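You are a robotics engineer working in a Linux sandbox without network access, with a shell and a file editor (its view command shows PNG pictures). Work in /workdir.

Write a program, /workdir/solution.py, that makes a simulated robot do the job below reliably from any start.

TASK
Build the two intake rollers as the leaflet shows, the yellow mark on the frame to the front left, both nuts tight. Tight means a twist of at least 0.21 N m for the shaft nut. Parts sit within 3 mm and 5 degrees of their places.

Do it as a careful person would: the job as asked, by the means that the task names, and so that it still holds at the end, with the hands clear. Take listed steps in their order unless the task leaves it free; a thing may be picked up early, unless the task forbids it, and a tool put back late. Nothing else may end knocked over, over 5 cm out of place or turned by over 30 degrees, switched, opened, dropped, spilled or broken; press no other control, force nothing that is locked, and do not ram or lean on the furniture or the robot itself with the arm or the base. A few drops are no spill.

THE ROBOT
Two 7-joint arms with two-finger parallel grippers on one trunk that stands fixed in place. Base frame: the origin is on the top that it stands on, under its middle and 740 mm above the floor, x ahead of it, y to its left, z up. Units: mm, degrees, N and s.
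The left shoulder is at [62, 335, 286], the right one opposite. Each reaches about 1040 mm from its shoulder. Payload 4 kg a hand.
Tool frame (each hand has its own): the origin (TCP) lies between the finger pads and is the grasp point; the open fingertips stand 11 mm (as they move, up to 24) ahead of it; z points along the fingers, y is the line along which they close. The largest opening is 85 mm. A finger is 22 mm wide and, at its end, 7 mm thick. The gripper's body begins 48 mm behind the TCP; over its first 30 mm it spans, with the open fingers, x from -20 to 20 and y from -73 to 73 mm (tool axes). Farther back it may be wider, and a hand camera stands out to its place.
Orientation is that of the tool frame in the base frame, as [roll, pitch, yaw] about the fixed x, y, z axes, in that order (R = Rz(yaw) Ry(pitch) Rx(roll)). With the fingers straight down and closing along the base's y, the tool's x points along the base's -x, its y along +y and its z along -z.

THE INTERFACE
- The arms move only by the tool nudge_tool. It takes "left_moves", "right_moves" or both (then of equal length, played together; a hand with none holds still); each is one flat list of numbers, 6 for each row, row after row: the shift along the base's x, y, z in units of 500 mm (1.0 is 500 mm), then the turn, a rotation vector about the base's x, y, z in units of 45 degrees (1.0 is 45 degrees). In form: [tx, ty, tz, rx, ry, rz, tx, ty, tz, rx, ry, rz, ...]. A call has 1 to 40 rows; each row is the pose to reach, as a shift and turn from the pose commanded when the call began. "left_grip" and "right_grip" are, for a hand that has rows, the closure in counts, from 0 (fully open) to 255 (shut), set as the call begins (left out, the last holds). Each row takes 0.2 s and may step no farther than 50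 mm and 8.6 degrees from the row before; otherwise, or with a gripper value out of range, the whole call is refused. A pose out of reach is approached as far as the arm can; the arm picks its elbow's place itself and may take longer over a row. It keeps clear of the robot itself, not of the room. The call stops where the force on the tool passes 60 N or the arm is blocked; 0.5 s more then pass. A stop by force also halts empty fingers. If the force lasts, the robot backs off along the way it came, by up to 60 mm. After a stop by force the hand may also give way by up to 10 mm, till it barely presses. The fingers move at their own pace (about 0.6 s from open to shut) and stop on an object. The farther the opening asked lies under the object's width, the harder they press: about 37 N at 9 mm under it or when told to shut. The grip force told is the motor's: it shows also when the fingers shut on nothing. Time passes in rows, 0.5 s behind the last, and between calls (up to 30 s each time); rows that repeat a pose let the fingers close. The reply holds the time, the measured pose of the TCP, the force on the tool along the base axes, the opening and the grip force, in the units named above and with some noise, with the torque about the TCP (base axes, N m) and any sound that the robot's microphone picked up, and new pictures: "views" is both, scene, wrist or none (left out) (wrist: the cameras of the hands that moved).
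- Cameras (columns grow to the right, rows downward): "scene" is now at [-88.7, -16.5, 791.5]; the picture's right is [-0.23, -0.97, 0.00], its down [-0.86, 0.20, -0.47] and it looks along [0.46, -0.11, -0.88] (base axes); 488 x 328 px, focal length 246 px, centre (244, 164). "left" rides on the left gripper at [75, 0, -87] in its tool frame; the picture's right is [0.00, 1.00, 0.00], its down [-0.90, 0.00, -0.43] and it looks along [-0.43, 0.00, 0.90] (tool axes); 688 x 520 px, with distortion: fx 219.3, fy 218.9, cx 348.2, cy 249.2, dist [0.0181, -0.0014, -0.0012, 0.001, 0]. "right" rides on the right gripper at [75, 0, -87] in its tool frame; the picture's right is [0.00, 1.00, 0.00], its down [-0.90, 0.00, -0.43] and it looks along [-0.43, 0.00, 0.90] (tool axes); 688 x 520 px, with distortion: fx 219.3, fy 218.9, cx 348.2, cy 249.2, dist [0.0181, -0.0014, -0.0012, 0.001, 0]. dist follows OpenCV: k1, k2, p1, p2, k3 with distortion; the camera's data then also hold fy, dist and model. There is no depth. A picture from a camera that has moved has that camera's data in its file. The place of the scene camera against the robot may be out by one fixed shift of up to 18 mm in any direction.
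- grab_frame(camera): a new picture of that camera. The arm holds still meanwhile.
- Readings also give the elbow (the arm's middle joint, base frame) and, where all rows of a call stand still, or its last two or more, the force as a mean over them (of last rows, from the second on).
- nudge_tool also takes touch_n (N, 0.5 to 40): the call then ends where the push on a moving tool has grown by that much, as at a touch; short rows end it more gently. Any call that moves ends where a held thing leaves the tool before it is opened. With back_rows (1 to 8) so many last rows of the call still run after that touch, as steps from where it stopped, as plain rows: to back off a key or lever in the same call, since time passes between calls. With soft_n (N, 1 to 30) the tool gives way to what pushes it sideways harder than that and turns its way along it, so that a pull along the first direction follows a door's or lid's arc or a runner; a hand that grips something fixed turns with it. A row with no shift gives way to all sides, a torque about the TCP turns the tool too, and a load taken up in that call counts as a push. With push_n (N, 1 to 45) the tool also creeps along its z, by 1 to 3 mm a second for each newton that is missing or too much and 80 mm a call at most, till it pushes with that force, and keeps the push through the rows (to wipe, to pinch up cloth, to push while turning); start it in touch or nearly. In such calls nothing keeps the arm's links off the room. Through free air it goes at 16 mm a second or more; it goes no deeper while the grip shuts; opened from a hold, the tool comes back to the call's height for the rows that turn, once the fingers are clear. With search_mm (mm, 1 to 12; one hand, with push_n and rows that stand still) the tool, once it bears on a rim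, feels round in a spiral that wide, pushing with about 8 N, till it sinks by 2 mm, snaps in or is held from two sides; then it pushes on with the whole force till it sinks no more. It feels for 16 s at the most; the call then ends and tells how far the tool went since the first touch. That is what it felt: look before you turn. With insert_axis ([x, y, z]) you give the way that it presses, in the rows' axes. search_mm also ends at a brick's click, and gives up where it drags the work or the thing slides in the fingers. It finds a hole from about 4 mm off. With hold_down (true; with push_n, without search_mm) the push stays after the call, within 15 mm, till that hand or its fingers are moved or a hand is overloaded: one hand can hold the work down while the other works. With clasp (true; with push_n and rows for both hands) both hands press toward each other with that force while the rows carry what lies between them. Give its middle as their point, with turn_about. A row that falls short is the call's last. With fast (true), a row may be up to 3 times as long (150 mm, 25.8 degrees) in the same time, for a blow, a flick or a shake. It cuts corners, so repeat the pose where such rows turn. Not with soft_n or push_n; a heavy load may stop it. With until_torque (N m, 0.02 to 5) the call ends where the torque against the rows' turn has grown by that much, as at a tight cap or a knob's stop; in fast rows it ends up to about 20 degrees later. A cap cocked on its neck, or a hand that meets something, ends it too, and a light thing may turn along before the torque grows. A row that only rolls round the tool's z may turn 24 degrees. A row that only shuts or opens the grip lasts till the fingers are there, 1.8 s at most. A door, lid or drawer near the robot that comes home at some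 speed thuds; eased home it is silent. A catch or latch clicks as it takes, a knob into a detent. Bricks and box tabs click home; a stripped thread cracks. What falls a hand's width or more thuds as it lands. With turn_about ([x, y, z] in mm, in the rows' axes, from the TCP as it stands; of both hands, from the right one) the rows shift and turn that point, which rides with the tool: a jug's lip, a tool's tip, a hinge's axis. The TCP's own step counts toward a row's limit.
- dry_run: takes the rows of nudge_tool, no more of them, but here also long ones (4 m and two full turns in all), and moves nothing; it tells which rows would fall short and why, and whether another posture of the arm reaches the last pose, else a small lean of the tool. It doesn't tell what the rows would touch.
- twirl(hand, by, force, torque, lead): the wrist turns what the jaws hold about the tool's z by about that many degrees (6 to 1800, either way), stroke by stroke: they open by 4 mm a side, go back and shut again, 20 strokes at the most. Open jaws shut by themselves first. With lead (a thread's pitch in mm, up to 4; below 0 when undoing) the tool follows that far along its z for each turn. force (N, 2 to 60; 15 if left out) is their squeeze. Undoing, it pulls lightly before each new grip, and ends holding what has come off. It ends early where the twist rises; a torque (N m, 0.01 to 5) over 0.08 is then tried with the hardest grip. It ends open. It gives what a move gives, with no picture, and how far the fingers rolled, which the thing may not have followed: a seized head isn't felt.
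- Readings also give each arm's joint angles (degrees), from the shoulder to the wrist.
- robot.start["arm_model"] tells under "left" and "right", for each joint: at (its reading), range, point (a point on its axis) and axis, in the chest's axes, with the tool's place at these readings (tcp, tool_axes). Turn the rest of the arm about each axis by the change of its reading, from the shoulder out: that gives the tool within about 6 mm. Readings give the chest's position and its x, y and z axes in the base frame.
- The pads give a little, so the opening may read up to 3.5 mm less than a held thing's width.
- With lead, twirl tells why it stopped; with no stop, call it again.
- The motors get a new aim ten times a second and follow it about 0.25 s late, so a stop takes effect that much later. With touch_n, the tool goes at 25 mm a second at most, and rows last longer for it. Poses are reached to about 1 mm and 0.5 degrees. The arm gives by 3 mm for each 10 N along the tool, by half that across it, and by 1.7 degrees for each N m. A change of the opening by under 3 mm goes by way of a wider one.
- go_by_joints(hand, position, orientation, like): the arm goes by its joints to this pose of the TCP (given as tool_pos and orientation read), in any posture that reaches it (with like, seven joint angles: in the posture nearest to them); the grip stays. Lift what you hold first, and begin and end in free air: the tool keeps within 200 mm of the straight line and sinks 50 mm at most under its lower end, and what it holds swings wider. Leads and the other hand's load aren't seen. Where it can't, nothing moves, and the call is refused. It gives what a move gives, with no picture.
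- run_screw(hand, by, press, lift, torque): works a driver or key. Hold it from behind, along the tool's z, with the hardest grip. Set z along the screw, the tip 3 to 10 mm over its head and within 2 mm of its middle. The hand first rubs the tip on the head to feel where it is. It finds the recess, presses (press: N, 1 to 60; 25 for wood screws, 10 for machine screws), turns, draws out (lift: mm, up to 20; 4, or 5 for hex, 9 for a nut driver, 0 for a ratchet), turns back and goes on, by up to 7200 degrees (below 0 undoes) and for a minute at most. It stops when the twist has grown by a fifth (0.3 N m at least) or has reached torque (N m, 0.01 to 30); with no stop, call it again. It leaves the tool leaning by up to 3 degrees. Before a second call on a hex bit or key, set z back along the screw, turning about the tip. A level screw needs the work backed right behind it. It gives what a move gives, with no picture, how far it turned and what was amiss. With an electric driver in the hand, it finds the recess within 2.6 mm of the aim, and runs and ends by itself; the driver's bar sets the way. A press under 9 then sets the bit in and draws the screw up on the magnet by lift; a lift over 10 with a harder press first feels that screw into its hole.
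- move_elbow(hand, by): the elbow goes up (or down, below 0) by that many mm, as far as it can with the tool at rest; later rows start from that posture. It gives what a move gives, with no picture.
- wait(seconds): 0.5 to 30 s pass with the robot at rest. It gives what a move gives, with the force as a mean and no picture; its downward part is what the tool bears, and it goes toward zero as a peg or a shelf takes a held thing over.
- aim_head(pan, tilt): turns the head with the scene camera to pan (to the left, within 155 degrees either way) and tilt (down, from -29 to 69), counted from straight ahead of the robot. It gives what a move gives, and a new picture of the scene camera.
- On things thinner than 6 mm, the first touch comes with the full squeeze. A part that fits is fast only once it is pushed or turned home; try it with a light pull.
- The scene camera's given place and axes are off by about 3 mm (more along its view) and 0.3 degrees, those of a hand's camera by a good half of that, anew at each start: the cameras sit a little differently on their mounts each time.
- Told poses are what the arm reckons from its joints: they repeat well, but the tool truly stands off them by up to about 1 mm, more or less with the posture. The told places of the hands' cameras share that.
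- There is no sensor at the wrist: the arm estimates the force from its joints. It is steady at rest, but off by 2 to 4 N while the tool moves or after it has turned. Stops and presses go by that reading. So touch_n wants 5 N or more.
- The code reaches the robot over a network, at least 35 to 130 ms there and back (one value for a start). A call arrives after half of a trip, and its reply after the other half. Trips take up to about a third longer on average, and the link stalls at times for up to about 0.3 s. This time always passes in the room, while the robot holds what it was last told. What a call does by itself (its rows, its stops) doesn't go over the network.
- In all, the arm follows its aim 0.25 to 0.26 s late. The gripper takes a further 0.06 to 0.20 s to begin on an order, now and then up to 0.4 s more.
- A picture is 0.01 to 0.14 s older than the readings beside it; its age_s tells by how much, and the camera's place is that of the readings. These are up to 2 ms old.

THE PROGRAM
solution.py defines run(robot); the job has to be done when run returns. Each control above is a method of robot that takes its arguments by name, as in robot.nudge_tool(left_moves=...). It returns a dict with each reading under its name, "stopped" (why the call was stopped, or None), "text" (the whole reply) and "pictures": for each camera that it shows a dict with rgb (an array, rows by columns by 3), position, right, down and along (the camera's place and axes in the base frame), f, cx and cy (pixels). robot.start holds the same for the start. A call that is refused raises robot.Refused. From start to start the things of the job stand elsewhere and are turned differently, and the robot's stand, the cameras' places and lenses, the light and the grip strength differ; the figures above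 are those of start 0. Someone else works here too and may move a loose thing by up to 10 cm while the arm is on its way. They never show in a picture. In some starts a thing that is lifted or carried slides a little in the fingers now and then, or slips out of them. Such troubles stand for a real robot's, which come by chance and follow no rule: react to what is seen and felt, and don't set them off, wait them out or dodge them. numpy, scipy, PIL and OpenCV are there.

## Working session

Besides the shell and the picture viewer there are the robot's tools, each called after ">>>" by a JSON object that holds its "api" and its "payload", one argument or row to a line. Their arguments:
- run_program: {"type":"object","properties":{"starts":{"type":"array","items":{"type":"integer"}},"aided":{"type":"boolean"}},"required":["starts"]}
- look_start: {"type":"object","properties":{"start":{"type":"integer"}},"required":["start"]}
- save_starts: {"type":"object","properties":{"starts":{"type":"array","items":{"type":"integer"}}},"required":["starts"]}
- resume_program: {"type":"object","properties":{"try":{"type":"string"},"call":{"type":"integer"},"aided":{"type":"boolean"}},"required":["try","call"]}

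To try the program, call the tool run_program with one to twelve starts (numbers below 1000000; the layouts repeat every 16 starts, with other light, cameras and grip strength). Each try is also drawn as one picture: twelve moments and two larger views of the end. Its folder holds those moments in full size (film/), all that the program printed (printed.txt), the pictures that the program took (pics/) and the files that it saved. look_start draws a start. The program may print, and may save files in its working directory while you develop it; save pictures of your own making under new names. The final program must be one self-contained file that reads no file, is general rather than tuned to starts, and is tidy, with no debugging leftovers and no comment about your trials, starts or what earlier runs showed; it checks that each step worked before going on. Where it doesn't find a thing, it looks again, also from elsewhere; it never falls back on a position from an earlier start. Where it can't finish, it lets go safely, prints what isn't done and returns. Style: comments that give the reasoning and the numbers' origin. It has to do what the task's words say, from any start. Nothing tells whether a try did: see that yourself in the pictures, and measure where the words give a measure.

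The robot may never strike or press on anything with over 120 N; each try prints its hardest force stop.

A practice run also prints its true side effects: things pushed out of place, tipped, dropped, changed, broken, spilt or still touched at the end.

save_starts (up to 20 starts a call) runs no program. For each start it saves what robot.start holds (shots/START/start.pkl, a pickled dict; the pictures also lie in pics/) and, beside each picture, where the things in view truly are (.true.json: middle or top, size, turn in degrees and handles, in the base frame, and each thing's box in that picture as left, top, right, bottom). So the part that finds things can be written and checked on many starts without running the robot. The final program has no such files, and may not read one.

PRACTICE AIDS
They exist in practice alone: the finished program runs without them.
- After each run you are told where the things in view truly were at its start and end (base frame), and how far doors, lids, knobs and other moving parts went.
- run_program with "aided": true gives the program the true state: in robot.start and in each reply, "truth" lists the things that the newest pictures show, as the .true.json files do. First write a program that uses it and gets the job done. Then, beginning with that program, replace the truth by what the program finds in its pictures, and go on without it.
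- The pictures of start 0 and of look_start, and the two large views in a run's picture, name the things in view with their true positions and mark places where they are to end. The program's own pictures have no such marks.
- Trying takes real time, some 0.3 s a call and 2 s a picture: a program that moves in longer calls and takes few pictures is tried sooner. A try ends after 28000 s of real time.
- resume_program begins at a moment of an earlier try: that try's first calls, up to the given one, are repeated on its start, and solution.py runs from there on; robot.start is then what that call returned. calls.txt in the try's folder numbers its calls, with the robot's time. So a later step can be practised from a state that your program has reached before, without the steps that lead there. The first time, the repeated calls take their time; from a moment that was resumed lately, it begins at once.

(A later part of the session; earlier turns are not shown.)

View /workdir/dev/a.png

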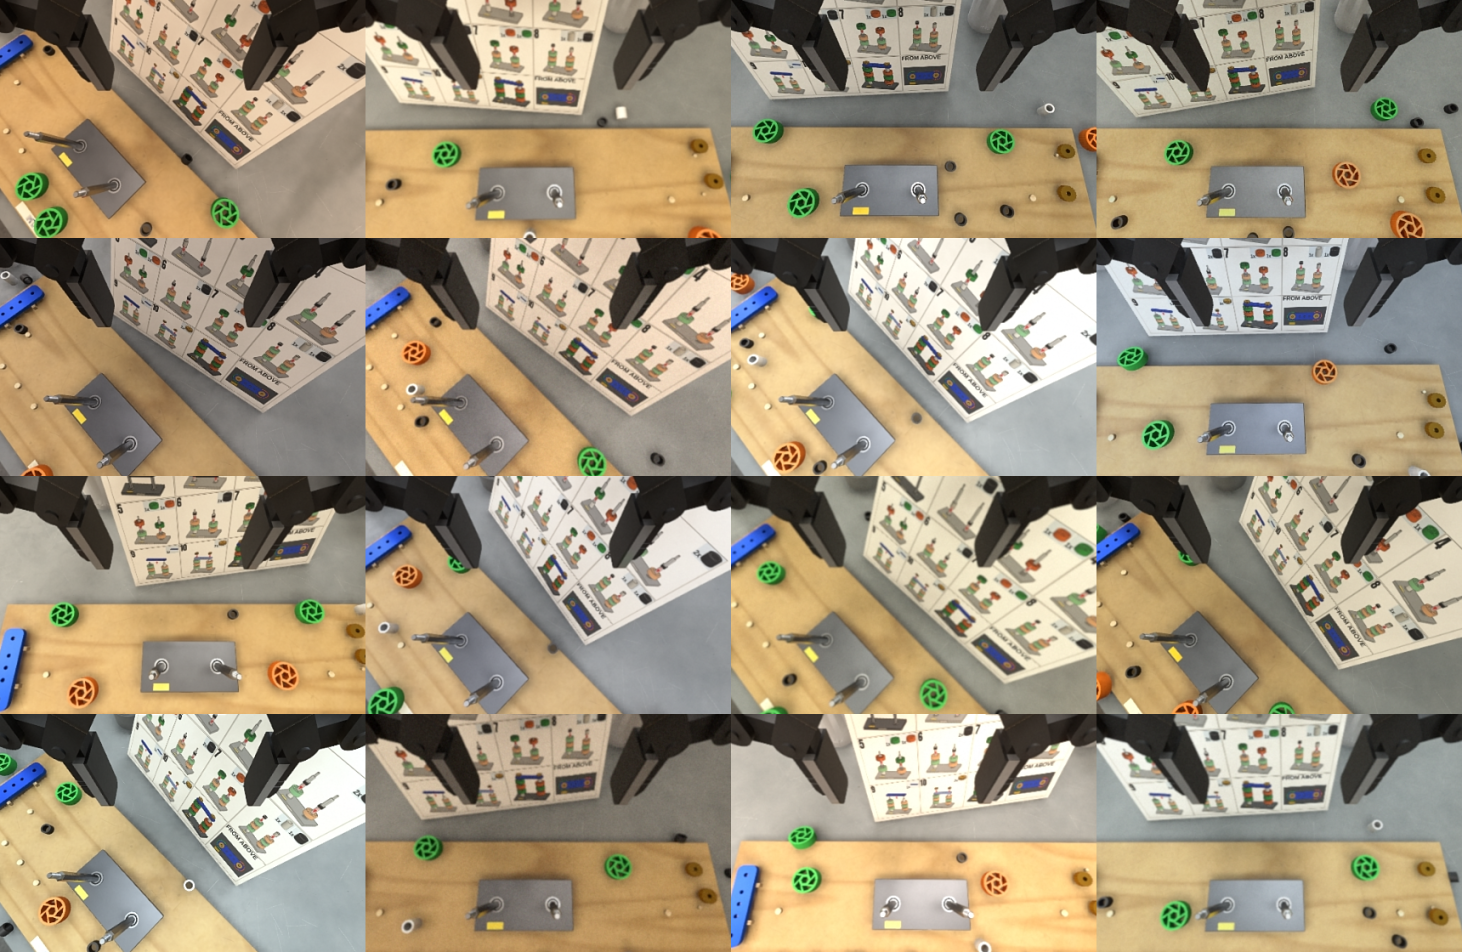

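```bash
cd /workdir; ls; ls src dev; cat src/a_geom.py
```

```text
dev
pics
runs
shots
solution.py
src
start0
dev:
a.png
b.png
base.py
c.png
cam.py
data.py
lib.py
log.sh
mont.py
ov0.png
ov1.png
ov2.py
overview.py
t1.py

src:
a_geom.py
b_view.py
c_fixed.py
"""Build the two intake rollers of the leaflet.

The hands survey the table and a small model of it is kept (board, frame, leaflet, loose parts). Each ring is then
taken with the tool leaning so that the hand camera looks straight down its bore, measured in the fingers, set on its
shaft and led down it. Rings that lie, lean or sit in a tight corner are first stood upright on the board. The side
plate and the two nuts follow. Lengths are in mm, angles in degrees, everything in the base frame unless said.
"""
import cv2
import numpy as np
from scipy import ndimage
from scipy.spatial.transform import Rotation

# ---------------------------------------------------------------------------------------------------------------------
# The kit, as measured in close pictures. Board and frame axes: x to their front (label, yellow mark), y along them.
# ---------------------------------------------------------------------------------------------------------------------

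# Leaflet steps 2 to 8, from the bottom: (shaft at the yellow mark, other shaft). Step 9 is the plate, 10 the nuts.
STEPS = [('long', 'short'), ('green', 'orange'), ('short', 'short'), ('orange', 'green'),
         ('short', 'short'), ('green', 'orange'), ('short', 'long')]
WHEELS = ('green', 'orange')
RADIUS = {'green': 25.4, 'orange': 25.4, 'short': 11.0, 'long': 11.0, 'nut': 14.6}
HEIGHT = {'green': 19.05, 'orange': 19.05, 'short': 12.7, 'long': 25.4, 'nut': 14.0, 'plate': 8.0}
BORE = {'short': 7.65, 'long': 7.65, 'nut': 4.1, 'plate': 4.25}
PLATE_HALF = (19.0, 75.0)
PLATE_HOLES = (-55.0, -22.0, 0.0, 22.0, 55.0)

BOARD_HALF, BOARD_TOP = (150.0, 398.0), 12.0
PEGS = [(75, s * y) for s in (-1, 1) for y in (140, 200, 260)] + [(-5, -285), (-5, 285), (-90, 350), (-15, 350)]
PEG_RADIUS, PEG_TOP = 6.0, 21.0
RAILS, RAIL_HALF, RAIL_TOP = [(-53, -355), (13, -355)], (4.0, 24.0), 22.0
LABEL, LABEL_HALF = (138.0, 0.0), (8.0, 55.0)

FRAME_HALF, FRAME_TOP, SEAT_Z = (46.0, 92.0), 28.0, 29.0
MARK, MARK_HALF = (37.5, -55.0), (6.0, 15.0)
SHAFT_Y = (-55.0, 55.0)             # the corners of both hexagons point along the frame
HEX_TOP, CHAMFER, TIP_Z = 151.0, 4.0, 170.0

# The leaflet's sheet leans back at 60 degrees; x is the way it faces, from the middle of its stand.
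SHEET_HALF, SHEET_FOOT, SHEET_HEAD, SHEET_TOP = 215.0, 98.0, -55.0, 266.0
STAND_HALF = (98.0, 172.0)

UP = np.array([0.0, 0.0, 1.0])


class Trouble(Exception):
    """A step did not work out; the caller may try it another way."""


# ---------------------------------------------------------------------------------------------------------------------
# Poses (4 x 4 matrices)
# ---------------------------------------------------------------------------------------------------------------------

def turn(vector):
    return Rotation.from_rotvec(np.asarray(vector, float), degrees=True).as_matrix()


def turn_vector(matrix):
    return Rotation.from_matrix(matrix).as_rotvec(degrees=True)


def rot_z(angle):
    c, s = np.cos(np.radians(angle)), np.sin(np.radians(angle))
    return np.array([[c, -s, 0], [s, c, 0], [0, 0, 1]])


def rot_y(angle):
    c, s = np.cos(np.radians(angle)), np.sin(np.radians(angle))
    return np.array([[c, 0, s], [0, 1, 0], [-s, 0, c]])


def pose(position=(0, 0, 0), rotation=None):
    out = np.eye(4)
    out[:3, 3] = position
    if rotation is not None:
        out[:3, :3] = rotation
    return out


def inverse(p):
    return pose(-p[:3, :3].T @ p[:3, 3], p[:3, :3].T)


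def apply(p, points):
    return np.asarray(points, float) @ p[:3, :3].T + p[:3, 3]


def shifted(p, by):
    return pose(p[:3, 3] + by, p[:3, :3])


def yaw_of(p):
    return np.degrees(np.arctan2(p[1, 0], p[0, 0]))


def angle_between(a, b):
    return np.degrees(np.arccos(np.clip(a @ b, -1, 1)))


def tilt_of(p):
    return angle_between(p[:3, 2], UP)


def wrap(angle, period=360.0):
    return (angle + period / 2) % period - period / 2


def unit(v):
    return v / (np.linalg.norm(v, axis=-1, keepdims=True) + 1e-12)


def ramp(value, zero, one):
    return np.clip((value - zero) / (one - zero), 0, 1)


def lattice(xs, ys, zs):
    return np.stack(np.meshgrid(xs, ys, zs, indexing='ij'), -1).reshape(-1, 3).astype(float)
```

```bash
cd /workdir; cat src/b_view.py src/c_fixed.py; cat dev/lib.py dev/t1.py dev/data.py
```

```text
# ---------------------------------------------------------------------------------------------------------------------
# Pictures, and fitting outlines to them
# ---------------------------------------------------------------------------------------------------------------------

WOOD = np.array([200.0, 160.0, 100.0])      # pictures are scaled so that the board has this colour


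def sample(image, pixels, interpolation=cv2.INTER_LINEAR):
    """Values of an image at fractional pixels of any array shape."""
    flat = np.clip(pixels.reshape(-1, 2), -1e4, 1e4).astype(np.float32)
    count = len(flat)
    flat = np.resize(flat, (-(-count // 256), 256, 2))      # remap wants a map with short sides
    values = cv2.remap(image, flat, None, interpolation, borderMode=cv2.BORDER_REPLICATE)
    return values.reshape((-1,) + image.shape[2:])[:count].reshape(pixels.shape[:-1] + image.shape[2:])


class View:
    """One picture with its camera. offset corrects the camera's told place, in the camera's own axes."""

    def __init__(self, picture, offset=(0, 0, 0), opening=None):
        self.rgb = np.asarray(picture['rgb'], np.float32)
        self.axes = unit(np.array([picture['right'], picture['down'], picture['along']], float))
        self.position = np.asarray(picture['position'], float) + np.asarray(offset, float) @ self.axes
        self.focal = np.array([picture['f'], picture.get('fy', picture['f'])], float)
        # The told centre counts from the picture's corner, array indices from the first pixel's middle.
        self.centre = np.array([picture['cx'], picture['cy']], float) - 0.5
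        self.dist = np.array(picture.get('dist', np.zeros(5)), float)
        self.opening = opening          # of the fingers in the picture; None for the head's camera
        self.gain = np.ones(3, np.float32)

    def slopes(self, points):
        local = (np.asarray(points, float) - self.position) @ self.axes.T
        return np.clip(local[..., :2] / np.maximum(local[..., 2:], 1e-3), -2.2, 2.2)

    def project(self, points):
        xy = self.slopes(points)
        x, y = xy[..., 0], xy[..., 1]
        k1, k2, p1, p2, k3 = self.dist
        r2 = x * x + y * y
        scale = 1 + r2 * (k1 + r2 * (k2 + r2 * k3))
        bent = np.stack([x * scale + 2 * p1 * x * y + p2 * (r2 + 2 * x * x),
                         y * scale + p1 * (r2 + 2 * y * y) + 2 * p2 * x * y], -1)
        return bent * self.focal + self.centre

    def frames(self, points):
        pixels = self.project(points)
        return ((pixels > 3) & (pixels < np.array(self.rgb.shape[1::-1]) - 4)).all(-1)

    def sees(self, points):
        """In the picture and not behind this camera's own gripper, whose outline is given in ray slopes."""
        seen = self.frames(points)
        if self.opening is not None:
            xy = self.slopes(points)
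            side, down = np.abs(xy[..., 0]), xy[..., 1]
            tip = 0.07 + 0.07 * (self.opening / 85) ** 2
            gap = self.opening / 250 - 0.02
            arms = (side > gap) & (side < gap + 0.14 + 1.5 * (down - tip)) & (down > tip)
            seen &= ~arms & (down < np.where(side > gap, 0.40, 0.58))
        return seen

    def colours(self, points):
        return sample(self.rgb, self.project(points)) * self.gain


def tints(rgb):
    """log(R/G) and log(G/B): they don't change with exposure, and a colour cast only shifts them."""
    logs = np.log(rgb + 5)
    return logs[..., 0] - logs[..., 1], logs[..., 1] - logs[..., 2]


def mean_over(views, points, measure, prior=0.3):
    """Mean of a colour measure over the views that see each point, drawn to zero where few do."""
    total, count = 0.0, prior
    for view in views:
        seen = view.sees(points)
        total, count = total + seen * measure(view.colours(points)), count + seen
    return total / count


def polygon(corners, z=0.0, step=2.0, closed=True):
    """Outline samples as rows of (point, direction), left out at the corners, where edges blur into each other."""
    corners = np.array(corners, float)
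    if corners.shape[1] == 2:
        corners = np.c_[corners, np.full(len(corners), z)]
    rows = []
    for a, b in zip(corners, np.roll(corners, -1, 0) if closed else corners[1:]):
        count = max(1, int(np.linalg.norm(b - a) / step) - 1)
        rows += [np.r_[a + (b - a) * (i + 1) / (count + 1), unit(b - a)] for i in range(count)]
    return np.array(rows)


def rectangle(half, z, step, middle=(0, 0)):
    return polygon(np.array([(1, 1), (-1, 1), (-1, -1), (1, -1)]) * half + middle, z, step)


def circle(radius, z, count, middle=(0, 0)):
    angle = np.arange(count) * 2 * np.pi / count
    c, s = np.cos(angle), np.sin(angle)
    return np.c_[radius * c + middle[0], radius * s + middle[1], np.full(count, z), -s, c, np.zeros(count)]


def in_picture(view, where, outline):
    """Pixels of an outline at a pose, and the unit normals there."""
    pixels = view.project(apply(where, outline[:, :3]))
    along = unit(view.project(apply(where, outline[:, :3] + 0.2 * outline[:, 3:6])) - pixels)
    return pixels, np.c_[along[:, 1], -along[:, 0]]


def edge_offsets(view, pixels, normals, reach, tint=None):
    """For each pixel, how far along its normal the best edge lies, and its contrast in grey levels a pixel.

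    tint (weights of R, G, B) asks for edges where that mix falls outward; without it any change of colour counts.
    """
    steps = np.arange(-reach - 1, reach + 1.01, 0.5)
    profile = sample(view.rgb, pixels[:, None] + steps[:, None] * normals[:, None], cv2.INTER_CUBIC)
    change = (profile[:, :-2] - profile[:, 2:]) * view.gain
    strength = np.sqrt((change ** 2).mean(-1)) if tint is None else np.maximum(change @ tint, 0)
    steps = steps[2:-2]
    before, here, after = strength[:, :-2], strength[:, 1:-1], strength[:, 2:]
    peaks = np.where((here >= before) & (here >= after), here, 0)
    # Beyond a clear contrast, nearness decides between edges.
    best = np.argmax(peaks / (peaks + 12) * np.exp(-0.5 * (steps / reach) ** 2), 1)
    rows = np.arange(len(best))
    a, b, c = before[rows, best], here[rows, best], after[rows, best]
    between = np.clip(0.25 * (c - a) / np.maximum(2 * b - a - c, 1e-3), -0.25, 0.25)
    return steps[best] + between, peaks[rows, best]


FLAT = (1, 1, 0, 0, 0, 1)       # freedoms of a fit: shifts along and turns about the base's x, y, z
SLIDE = (1, 1, 0, 0, 0, 0)
SHIFT = (1, 1, 1, 0, 0, 0)
LEVEL = (1, 1, 1, 0, 0, 1)
FREE = (1, 1, 1, 1, 1, 1)


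def nudged(where, step):
    return pose(where[:3, 3] + step[:3], turn(step[3:]) @ where[:3, :3])


def fit_outline(views, where, outline_for, freedom, reaches, tint=None):
    """Move a pose till its outline lies on the pictures' edges (robust Gauss-Newton, one round for each reach in px).

    outline_for(view, pose) gives the visible outline in the thing's own axes. Returns the pose and the share of the
    outline that has an edge right on it.
    """
    free = np.flatnonzero(freedom)
    share = 0.0
    for reach in reaches:
        slopes, offsets, contrasts = [], [], []
        for view in views:
            outline = outline_for(view, where)
            if len(outline) < 6:
                continue
            pixels, normals = in_picture(view, where, outline)
            offset, contrast = edge_offsets(view, pixels, normals, reach, tint)
            points = apply(where, outline[:, :3])
            arms = np.radians(points - where[:3, 3])
            motions = np.stack([np.broadcast_to(np.eye(3)[i], points.shape) if i < 3
                                else np.cross(np.eye(3)[i - 3], arms) for i in free])
            slopes.append(((view.project(points + 0.1 * motions) - pixels) * normals).sum(-1).T / 0.1)
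            offsets.append(offset)
            contrasts.append(contrast)
        if not slopes:
            return where, 0.0
        slope, offset, contrast = np.vstack(slopes), np.concatenate(offsets), np.concatenate(contrasts)
        trust = ramp(contrast, 2.5, 9.0)        # grain alone gives about 2.5
        step = np.zeros(6)
        for scale in (reach, reach / 2, max(0.4, reach / 4)):
            weight = trust / (1 + ((offset - slope @ step[free]) / scale) ** 2) ** 2
            normal = slope.T @ (slope * weight[:, None]) + 0.02 * np.eye(len(free))
            step[free] = np.linalg.solve(normal, slope.T @ (weight * offset))
        where = nudged(where, step)
        share = float(np.mean(trust * np.exp(-0.5 * ((offset - slope @ step[free]) / 0.6) ** 2)))
    return where, share


def unhidden(outline):
    """outline_for of a fixed outline that only the gripper may hide."""
    return lambda view, where: outline[view.sees(apply(where, outline[:, :3]))]


# ---------------------------------------------------------------------------------------------------------------------
# Finding the board, the frame and the leaflet
# ---------------------------------------------------------------------------------------------------------------------

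def best_rectangle(values, xs, ys, half, rim, yaws):
    """Pose of the rectangle whose inside stands out most from its rim in a map of values."""
    cell = xs[1] - xs[0]
    span = np.arange(-int((np.hypot(*half) + rim) / cell), int((np.hypot(*half) + rim) / cell) + 1) * cell
    offsets = lattice(span, span, [0])
    best = (-np.inf, None)
    for yaw in yaws:
        outside = (np.abs(offsets @ rot_z(yaw))[:, :2] - half).max(1).reshape(len(span), -1)
        inner, outer = outside < 0, (outside >= 0) & (outside < rim)
        kernel = inner / inner.sum() - outer / outer.sum()
        score = cv2.filter2D(values.reshape(len(xs), -1), -1, kernel, borderType=cv2.BORDER_CONSTANT)
        i, j = np.unravel_index(score.argmax(), score.shape)
        if score[i, j] > best[0]:
            best = (score[i, j], pose((xs[i], ys[j], 0), rot_z(yaw)))
    return best[1]


def facing(views, where, patch, measure):
    """Of a pose and its half turn, the one under which the patch shows more of a colour measure."""
    choices = [where, where @ pose(rotation=rot_z(180))]
    return max(choices, key=lambda p: mean_over(views, apply(p, patch), measure).mean())


def yellowness(rgb):
    return tints(rgb)[1]


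def find_board(views):
    """The board is the big rectangle of wood colour on the grey table; its white label marks its front."""
    xs, ys = np.arange(-100, 1100, 8.0), np.arange(-850, 850, 8.0)
    wood = mean_over(views, lattice(xs, ys, [BOARD_TOP]), lambda rgb: np.clip(yellowness(rgb), -0.1, 0.5))
    where = best_rectangle(wood, xs, ys, BOARD_HALF, 40, np.arange(-90, 90, 3))
    where, share = fit_outline(views, where, unhidden(rectangle(BOARD_HALF, BOARD_TOP, 12)), FLAT, (9, 5, 3, 2),
                               np.array([0.8, 0.0, -0.5]))
    if share < 0.2:
        raise Trouble('the kit board is not in sight')
    label = lattice([LABEL[0] - 3, LABEL[0] + 3], np.linspace(-50, 50, 21), [BOARD_TOP])
    return facing(views, where, label, lambda rgb: rgb[..., 2])


def balance(view, board, otherwise):
    """Take colour cast and exposure out of a picture by the board's wood, or as in this camera's last picture."""
    points = apply(board, lattice(np.linspace(-140, 120, 14), np.linspace(-390, 390, 40), [BOARD_TOP]))
    view.gain = np.ones(3, np.float32)
    colours = view.colours(points[view.sees(points)])
    red, yellow = tints(colours * otherwise)
    colours = colours[(np.abs(red - 0.2) < 0.13) & (np.abs(yellow - 0.42) < 0.24)]
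    view.gain = (WOOD / np.median(colours, 0) if len(colours) > 25 else otherwise).astype(np.float32)


FRAME_OUTLINE = np.vstack([rectangle(FRAME_HALF, FRAME_TOP, 3), rectangle(MARK_HALF, FRAME_TOP, 2, MARK)])


def find_frame(views, board):
    """The frame's foot is the grey rectangle on the wood; the yellow mark tells which shaft is which."""
    xs, ys = np.arange(-200, 200, 3.0), np.arange(-440, 440, 3.0)
    points = lattice(xs, ys, [FRAME_TOP])
    grey = mean_over(views, apply(board, points), lambda rgb: ramp(np.abs(yellowness(rgb) - 0.1), 0.3, 0.1))
    grey *= (np.abs(points[:, :2]) < BOARD_HALF).all(1)
    where = board @ best_rectangle(grey, xs, ys, FRAME_HALF, 20, np.arange(-90, 90, 3))
    where, _ = fit_outline(views, where, unhidden(rectangle(FRAME_HALF, FRAME_TOP, 4)), FLAT, (5, 3))
    mark = lattice(MARK[0] + np.array([-3, 0, 3]), MARK[1] + np.linspace(-10, 10, 5), [FRAME_TOP])
    where, share = fit_outline(views, facing(views, where, mark, yellowness), unhidden(FRAME_OUTLINE), FLAT, (3, 2, 2))
    if share < 0.25:
        raise Trouble('the frame is not in sight')
    return where


SHEET = np.array([(SHEET_FOOT, -SHEET_HALF, 2), (SHEET_FOOT, SHEET_HALF, 2),
                  (SHEET_HEAD, SHEET_HALF, SHEET_TOP), (SHEET_HEAD, -SHEET_HALF, SHEET_TOP)])


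def find_leaflet(views, board):
    """The leaflet stands behind the board. Its print makes it the one busy surface there, so search for the pose
    whose sheet covers the most detail, then settle it on its edges."""
    across, upward = [a.reshape(-1, 1) for a in np.meshgrid(np.linspace(0.04, 0.96, 9), np.linspace(0.05, 0.85, 6))]
    face = SHEET[0] + across * (SHEET[1] - SHEET[0]) + upward * (SHEET[3] - SHEET[0])
    places = lattice(np.arange(-480, -200, 14), np.arange(-280, 281, 14), [0])
    yaws = np.arange(-40, 41, 5)
    points = apply(board, np.stack([places[:, None] + face @ rot_z(yaw).T for yaw in yaws]).reshape(-1, len(face), 3))
    edge = apply(board, rectangle(np.add(BOARD_HALF, 10), BOARD_TOP, 20)[:, :3])
    total, count = 0.0, 0.5
    for view in views:
        grey = cv2.GaussianBlur(np.log(view.rgb[..., 1] + 20), (0, 0), 1.0)
        detail = cv2.GaussianBlur(ramp(np.abs(grey - cv2.medianBlur(grey, 5)), 0.004, 0.02), (0, 0), 5.0)
        busy = ramp(detail, 0.02, 0.15) - 0.5
        outline = view.project(edge[view.frames(edge)]).astype(np.int32)
        if len(outline) > 2:
            cv2.fillConvexPoly(busy, cv2.convexHull(outline), -0.5)
        seen = view.sees(points)
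        total, count = total + seen * sample(busy, view.project(points)), count + seen
    score = (total / count).mean(1)
    fits = []
    for index in np.argsort(-score)[:12:2]:
        guess = board @ pose(places[index % len(places)], rot_z(yaws[index // len(places)]))
        fits.append(fit_outline(views, guess, unhidden(polygon(SHEET, step=10)), FLAT, (16, 12, 8, 5, 3, 2),
                                np.full(3, 1 / 3)))
    where, share = max(fits, key=lambda fit: fit[1])
    if share < 0.12:
        raise Trouble('the leaflet is not in sight')
    return where


import sys,glob,os,json,time,pickle
sys.path.insert(0,'/workdir/dev')
for f in sorted(glob.glob('/workdir/src/*.py')): exec(compile(open(f).read(),f,'exec'))
import data, cam
np.set_printoptions(precision=2,suppress=True,linewidth=200)
def sviews(i):
    out=[]
    for p in data.survey(i):
        if p['name'][:3]=='001': continue
        v=View(p,opening=None if 'scene' in p['name'] else 85); v.name=p['name']; out.append(v)
    return out
def crop(v,centre,half,sc,outl=(),raw=False):
    c=np.round(centre).astype(int)
    M=np.array([[sc,0,sc*(half-c[0])],[0,sc,sc*(half-c[1])]],float)
    im=cv2.warpAffine(np.clip(v.rgb*(1 if raw else v.gain),0,255).astype(np.uint8),M,(int(2*half*sc),)*2,flags=cv2.INTER_CUBIC)
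    for px,col in outl:
        for p in px: cv2.circle(im,tuple(np.round((p*sc+M[:,2])*4).astype(int)),3,col,-1,cv2.LINE_AA,2)
    return im
def sheet(ims,cols,path='/workdir/dev/a.png'):
    ims=list(ims); ims+=[ims[0]*0]*(-len(ims)%cols)
    cv2.imwrite(path,np.vstack([np.hstack(ims[k:k+cols]) for k in range(0,len(ims),cols)])[:,:,::-1])
def label(im,t,y=11):
    cv2.putText(im,t,(2,y),0,0.38,(0,0,0),2); cv2.putText(im,t,(2,y),0,0.38,(255,255,0),1); return im
from lib import *
ims=[]; W={}
for i in range(16):
    vs=sviews(i); hv=[v for v in vs if v.opening]; t=time.time()
    b=find_board(hv); c,u,v=data.board(i)
    for w in vs: balance(w,b,np.ones(3))
    f=find_frame(hv,b); t1=time.time()
    l=find_leaflet(hv,b); W[i]=(b,f,l)
    ll=inverse(b)@l
    print(i,(b[:3,3]-c)[:2],round(yaw_of(b),2),(f[:3,3]-c+20*u)[:2],round(yaw_of(f),2),l[:2,3],round(yaw_of(l)+90,1),ll[:2,3],round(yaw_of(ll)),'%.2f'%fit_outline(hv,l,unhidden(polygon(SHEET,step=10)),FLAT,(2,),np.full(3,1/3))[1],'%.1f %.1f'%(t1-t,time.time()-t1))
    a,up=np.meshgrid(np.linspace(-.03,1.03,360),np.linspace(1.03,-.03,260))
    P=apply(l,SHEET[0]+a[...,None]*(SHEET[1]-SHEET[0])+up[...,None]*(SHEET[3]-SHEET[0]))
    best=np.zeros(a.shape); im=np.zeros(P.shape)
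    for w in hv:
        px=w.project(P); g=np.gradient(px,axis=0); h=np.gradient(px,axis=1); r=np.abs(g[...,0]*h[...,1]-g[...,1]*h[...,0])*w.sees(P)
        m=r>best; best[m]=r[m]; im[m]=w.colours(P)[m]
    ims.append(label(np.clip(im,0,255).astype(np.uint8),str(i)))
sheet(ims,4); pickle.dump(W,open('/workdir/dev/W.pkl','wb'))
import sys,glob,json,os; sys.path.insert(0,'/workdir/dev')
from cam import *
def truth(i):
    th={}
    for c in ['scene','left','right']:
        for t in json.load(open(f'/workdir/shots/{i%16}/pics/000_{c}.true.json'))['things']: th[(t['name'],tuple(t['centre']))]=t
    return list(th.values())
def board(i):
    t=[t for t in truth(i) if t['name']=='side plate'][0]; a=np.radians(t['yaw']-180)
    u=np.array([np.cos(a),np.sin(a),0]); v=np.array([-u[1],u[0],0]); c=np.array(t['centre'])+20*u+355*v; c[2]=0
    return c,u,v
def survey(i):
    d=glob.glob(f'/workdir/runs/01[01]_start{i}')[0]
    return [dict(load(f[:-4]),name=os.path.basename(f)[:-4]) for f in sorted(glob.glob(d+'/pics/*.png'))]
```

```bash
cd /workdir; cat dev/base.py; cat dev/cam.py dev/mont.py dev/log.sh; ls runs
```

```text
import numpy as np, cv2, pickle, time
from scipy.spatial.transform import Rotation as Rot

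def unit(v):
    v=np.asarray(v,float); return v/np.linalg.norm(v)
def down(yaw):
    return Rot.from_euler('xyz',[180,0,yaw],degrees=True).as_matrix()
CAM_P=np.array([75.,0,-87]); 
CAM_R=np.array([[0,1,0],[-0.9035,0,-0.4286],[-0.4286,0,0.9035]]).T
def tool_for_cam(pos,target,updir):
    a=unit(np.array(target,float)-pos); r=unit(np.cross(a,updir)); d=np.cross(a,r)
    R=np.array([r,d,a]).T@CAM_R.T
    return np.array(pos,float)-R@CAM_P,R
class Bot:
    def __init__(s,robot):
        s.r=robot; s.last=robot.start; s.cmd={h:s.pose(h) for h in ('left','right')}
    def pose(s,h):
        return np.array(s.last[h+'_tool_pos'],float), Rot.from_euler('xyz',s.last[h+'_orientation'],degrees=True).as_matrix()
    def call(s,name,**k):
        t=time.time()
        r=getattr(s.r,name)(**k)
        if 'left_tool_pos' in r: s.last=r
        s.dt=time.time()-t
        return r
    def show(s,h,tag=''):
        r=s.last
        print(tag,h,'t',r['clock'],'dt %.1f'%s.dt,r[h+'_tool_pos'],r[h+'_orientation'],'err',np.round(s.pose(h)[0]-s.cmd[h][0],1),np.round(Rot.from_matrix(s.pose(h)[1]@s.cmd[h][1].T).as_rotvec(degrees=True),1),'F',r[h+'_wrist_force'],'T',r[h+'_torque'],'op',r[h+'_opening'],r[h+'_grip_force'],[l for l in r['text'].split('\n') if not l.startswith(('left_','right_','chest','head','clock','left joints','right joints'))])
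    def move(s,h,p=None,R=None,grip=None,step=40,hold=0,show=True,astep=8,**k):
        p0,R0=s.cmd[h]
        d=np.zeros(3) if p is None else np.array(p,float)-p0
        w=np.zeros(3) if R is None else Rot.from_matrix(R@R0.T).as_rotvec(degrees=True)
        return s.rel(h,d,w,grip,step,hold,show,astep,**k)
    def rel(s,h,d=(0,0,0),w=(0,0,0),grip=None,step=40,hold=0,show=True,astep=8,**k):
        d=np.array(d,float); w=np.array(w,float)
        n=int(max(1,np.ceil(np.linalg.norm(d)/step),np.ceil(np.linalg.norm(w)/astep)))
        rows=[np.r_[d/500,w/45]*min(1,(i+1)/n) for i in range(n+hold)]
        k[h+'_moves']=[float(x) for x in np.ravel(rows)]
        if grip is not None: k[h+'_grip']=int(grip)
        r=s.call('nudge_tool',**k)
        p0,R0=s.cmd[h]; f=1
        if r['stopped'] and d@d>0: f=np.clip((s.pose(h)[0]-p0)@d/(d@d),0,1)
        elif r['stopped'] and w@w>0: f=np.clip(Rot.from_matrix(s.pose(h)[1]@R0.T).as_rotvec(degrees=True)@w/(w@w),0,1)
        s.cmd[h]=(p0+f*d,Rot.from_rotvec(f*w,degrees=True).as_matrix()@R0)
        if 'push_n' in k or 'soft_n' in k or 'out of reach' in r['text']: s.cmd[h]=s.pose(h)
        if show: s.show(h,'mv')
        return r
    def pic(s,c):
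        r=s.call('grab_frame',camera=c); return r['pictures'][c]
    def q(s,h): return np.array(s.last[h+'_joint angles'],float)
    def goj(s,h,p,R,show=True,q3=0,sel=None):
        sols=ik(h,p,R,q3)
        if not sols: print('NO IK',h,p); return None
        q=max(sols,key=lambda q:min(margin(q),30)-0.05*np.abs(q-s.q(h)).max()) if sel is None else sols[sel]
        try: r=s.call('go_by_joints',hand=h,position=[float(x) for x in p],orientation=[float(x) for x in Rot.from_matrix(R).as_euler('xyz',degrees=True)],like=[float(x) for x in q])
        except s.r.Refused as e:
            print('REFUSED',e); return None
        s.cmd[h]=(np.array(p,float),R)
        if show: s.show(h,'goj'); print('    asked',np.round(p,1),np.round(q,1),'got',s.q(h))
        return r
def Rz(a): a=np.radians(a); c,s=np.cos(a),np.sin(a); return np.array([[c,-s,0],[s,c,0],[0,0,1]])
def Ry(a): a=np.radians(a); c,s=np.cos(a),np.sin(a); return np.array([[c,0,s],[0,1,0],[-s,0,c]])
def lean(az,th): return Rz(az)@Ry(-th)@np.diag([1.,-1,-1])
LO=np.array([-175,-126,-175,2,-175,-117,-175.]); HI=np.array([175,126,175,145,175,117,175.])
def margin(q): return min((q-LO).min(),(HI-q).min())
def ik(h,p,R,q3=0):
    s=1 if h=='left' else -1
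    d=np.array(p,float)-309.5*R[:,2]-[60,330*s,285.9]; L1,L2=420.8,314.3
    c=(d@d-L1*L1-L2*L2)/(2*L1*L2)
    if abs(c)>1: return []
    q4=np.degrees(np.arccos(c)); w=Rz(s*q3)@[L2*np.sqrt(1-c*c),0,L1+L2*c]; rho=np.hypot(*d[:2])
    if abs(w[1])>rho: return []
    a=np.degrees(np.arctan2(d[1],d[0])-np.arcsin(w[1]/rho))
    q2=np.degrees(np.arctan2(np.sqrt(rho**2-w[1]**2),d[2])-np.arctan2(w[0],w[2]))
    M=(Rz(a)@Ry(q2)@Rz(s*q3)@Ry(q4)).T@R@np.diag([-1.,-1,1]); out=[]
    for f in (1,-1):
        q=np.array([-s*a,q2,q3,q4,s*np.degrees(np.arctan2(f*M[1,2],f*M[0,2])),f*np.degrees(np.arccos(np.clip(M[2,2],-1,1))),s*np.degrees(np.arctan2(f*M[2,1],-f*M[2,0]))])
        if margin(q)>0: out.append(q)
    return out
import json, numpy as np, cv2
def load(p):
    c=json.load(open(p+'.json')); c['rgb']=cv2.imread(p+'.png')[:,:,::-1].copy(); return c
def K(c): return np.array([[c['f'],0,c['cx']],[0,c.get('fy',c['f']),c['cy']],[0,0,1.]]), np.array(c.get('dist',[0]*5),float)
def RR(c): return np.array([c['right'],c['down'],c['along']],float)
def rays(c,uv):
    k,d=K(c); n=cv2.undistortPointsIter(np.array(uv,float).reshape(-1,1,2),k,d,None,None,(3,30,1e-9)).reshape(-1,2)
    return np.c_[n,np.ones(len(n))]@RR(c)
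def onz(c,uv,z):
    r=rays(c,uv); p=np.array(c['position']); return p+r*((z-p[2])/r[:,2:3])
def proj(c,P):
    P=np.asarray(P,float); q=(P-np.array(c['position']))@RR(c).T
    x=q[...,0]/q[...,2]; y=q[...,1]/q[...,2]; k,d=K(c); r2=x*x+y*y
    f=1+d[0]*r2+d[1]*r2*r2+d[4]*r2**3
    xd=x*f+2*d[2]*x*y+d[3]*(r2+2*x*x); yd=y*f+d[2]*(r2+2*y*y)+2*d[3]*x*y
    return np.stack([k[0,0]*xd+k[0,2],k[1,1]*yd+k[1,2]],-1)
def tri(cs,uvs):
    A=np.zeros((3,3)); b=np.zeros(3)
    for c,uv in zip(cs,uvs):
        r=rays(c,[uv])[0]; r/=np.linalg.norm(r); M=np.eye(3)-np.outer(r,r); A+=M; b+=M@np.array(c['position'])
    return np.linalg.solve(A,b)
def plane(c,o,ex,ey,w,h,res):
    u=(np.arange(int(w/res))+.5)*res-w/2; v=(np.arange(int(h/res))+.5)*res-h/2
    P=np.array(o,float)+u[None,:,None]*np.array(ex,float)+v[:,None,None]*np.array(ey,float)
    m=proj(c,P).astype(np.float32)
    return cv2.remap(c['rgb'],m[...,0],m[...,1],cv2.INTER_CUBIC)
import sys, cv2, numpy as np
# usage: mont.py out cols scale x0,y0,x1,y1 files...
out,cols,sc,crop=sys.argv[1],int(sys.argv[2]),float(sys.argv[3]),sys.argv[4]
ims=[]
for f in sys.argv[5:]:
    c=crop
    if ':' in f: f,c=f.split(':')
    im=cv2.imread(f)
    if c!='-':
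        x0,y0,x1,y1=map(int,c.split(',')); im=im[y0:y1,x0:x1]
    im=cv2.resize(im,None,fx=sc,fy=sc,interpolation=cv2.INTER_CUBIC if sc>1 else cv2.INTER_AREA)
    cv2.putText(im,f.split('/')[-1][:-4],(3,12),0,0.4,(0,255,255),1)
    ims.append(im)
H=max(i.shape[0] for i in ims); W=max(i.shape[1] for i in ims)
rows=-(-len(ims)//cols); M=np.zeros((rows*H,cols*W,3),np.uint8)
for k,i in enumerate(ims): M[k//cols*H:k//cols*H+i.shape[0],k%cols*W:k%cols*W+i.shape[1]]=i
cv2.imwrite(out,M)
#!/bin/bash
sed -e 's/ (left hand)//; s/ (right hand)//; s/: the force on the tool changed by as much.*tool got/ TOUCH/; s/ dt [0-9.]*//; s/, /,/g; s/  */ /g; s/ \[\]$//' runs/$1*/printed.txt
002_start1
003_start1
004_start1
005_start1
006_start1
007_start1
008_start1
009_start1
010_start0
010_start2
010_start4
010_start8
011_start1
011_start10
011_start11
011_start12
011_start13
011_start14
011_start15
011_start3
011_start5
011_start6
011_start7
011_start9
```

```bash
cd /workdir; sed -i 's/return pixels, np.c_\[along\[:, 1\], -along\[:, 0\]\]/return pixels, np.c_[-along[:, 1], along[:, 0]]/' src/b_view.py; cd dev; python3 t1.py
```

```text
0 [-0.58 -0.43] -44.95 [ 1.64 -1.38] -45.09 [234.97 165.55] 45.3 [-315.88   -5.73] 0 0.49 0.5 1.3
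1 [ 1.94 -1.6 ] -0.02 [ 2.11 -1.5 ] 0.02 [218.02   6.48] 85.4 [-298.89  -82.02] -5 0.52 0.4 1.3
2 [-2.92 -0.22] -0.24 [-1.94  0.02] -0.38 [183.35  10.27] 93.1 [-328.38  -80.9 ] 3 0.54 0.4 1.2
3 [-0.41  0.52] -0.03 [-0.05 -1.33] 0.15 [201.06  -0.97] 100.6 [-313.49  -91.63] 11 0.65 0.4 1.3
4 [-1.3  -0.44] -45.11 [-1.32 -0.27] -44.87 [262.84 184.07] 55.1 [-308.71  -22.77] 10 0.45 0.4 1.3
5 [0.59 2.57] -44.92 [0.55 3.26] -44.98 [260.85 205.13] 50.5 [-324.29  -11.74] 5 0.38 0.4 1.3
6 [1.12 0.1 ] -44.81 [-0.49  1.29] -46.36 [260.7  177.93] 41.4 [-307.36  -29.11] -4 0.49 0.4 1.3
7 [-1.14 -1.04] 0.11 [-0.82  0.97] 0.11 [188.07  42.94] 91.1 [-325.88  -45.41] 1 0.46 0.4 1.3
8 [-1.27  0.09] 0.04 [-1.64 -2.32] 0.18 [192.31 -39.71] 98.2 [-321.38   70.42] 8 0.57 0.4 1.2
9 [0.66 2.09] -45.09 [0.5  1.25] -45.09 [221.42 176.51] 33.7 [-332.21  -60.55] -11 0.47 0.4 1.3
10 [-0.17  0.85] -44.91 [-0.37  0.82] -45.01 [312.02 229.64] 46.8 [-306.02   43.58] 2 0.48 0.4 1.3
11 [0.34 0.06] -44.93 [-0.17 -0.14] -44.59 [268.27 228.16] 31.5 [-336.89   11.7 ] -14 0.44 0.4 1.4
12 [-2.25  2.74] -45.05 [0.81 4.98] -45.13 [231.94 195.32] 37.6 [-335.62  -37.96] -7 0.53 0.5 1.5
13 [-0.91  0.07] -0.03 [-0.54 -1.11] 0.15 [183.23  40.78] 98.1 [-330.83  -49.48] 8 0.51 0.5 1.3
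14 [-1.8  -0.95] 0.0 [-1.28 -1.39] -0.03 [183.79 -19.28] 98.9 [-329.41   91.67] 9 0.57 0.4 1.2
15 [ 0.74 -1.3 ] -0.03 [ 0.62 -2.93] 0.05 [200.32  39.4 ] 93.5 [-315.39  -49.48] 4 0.45 0.5 1.3
```

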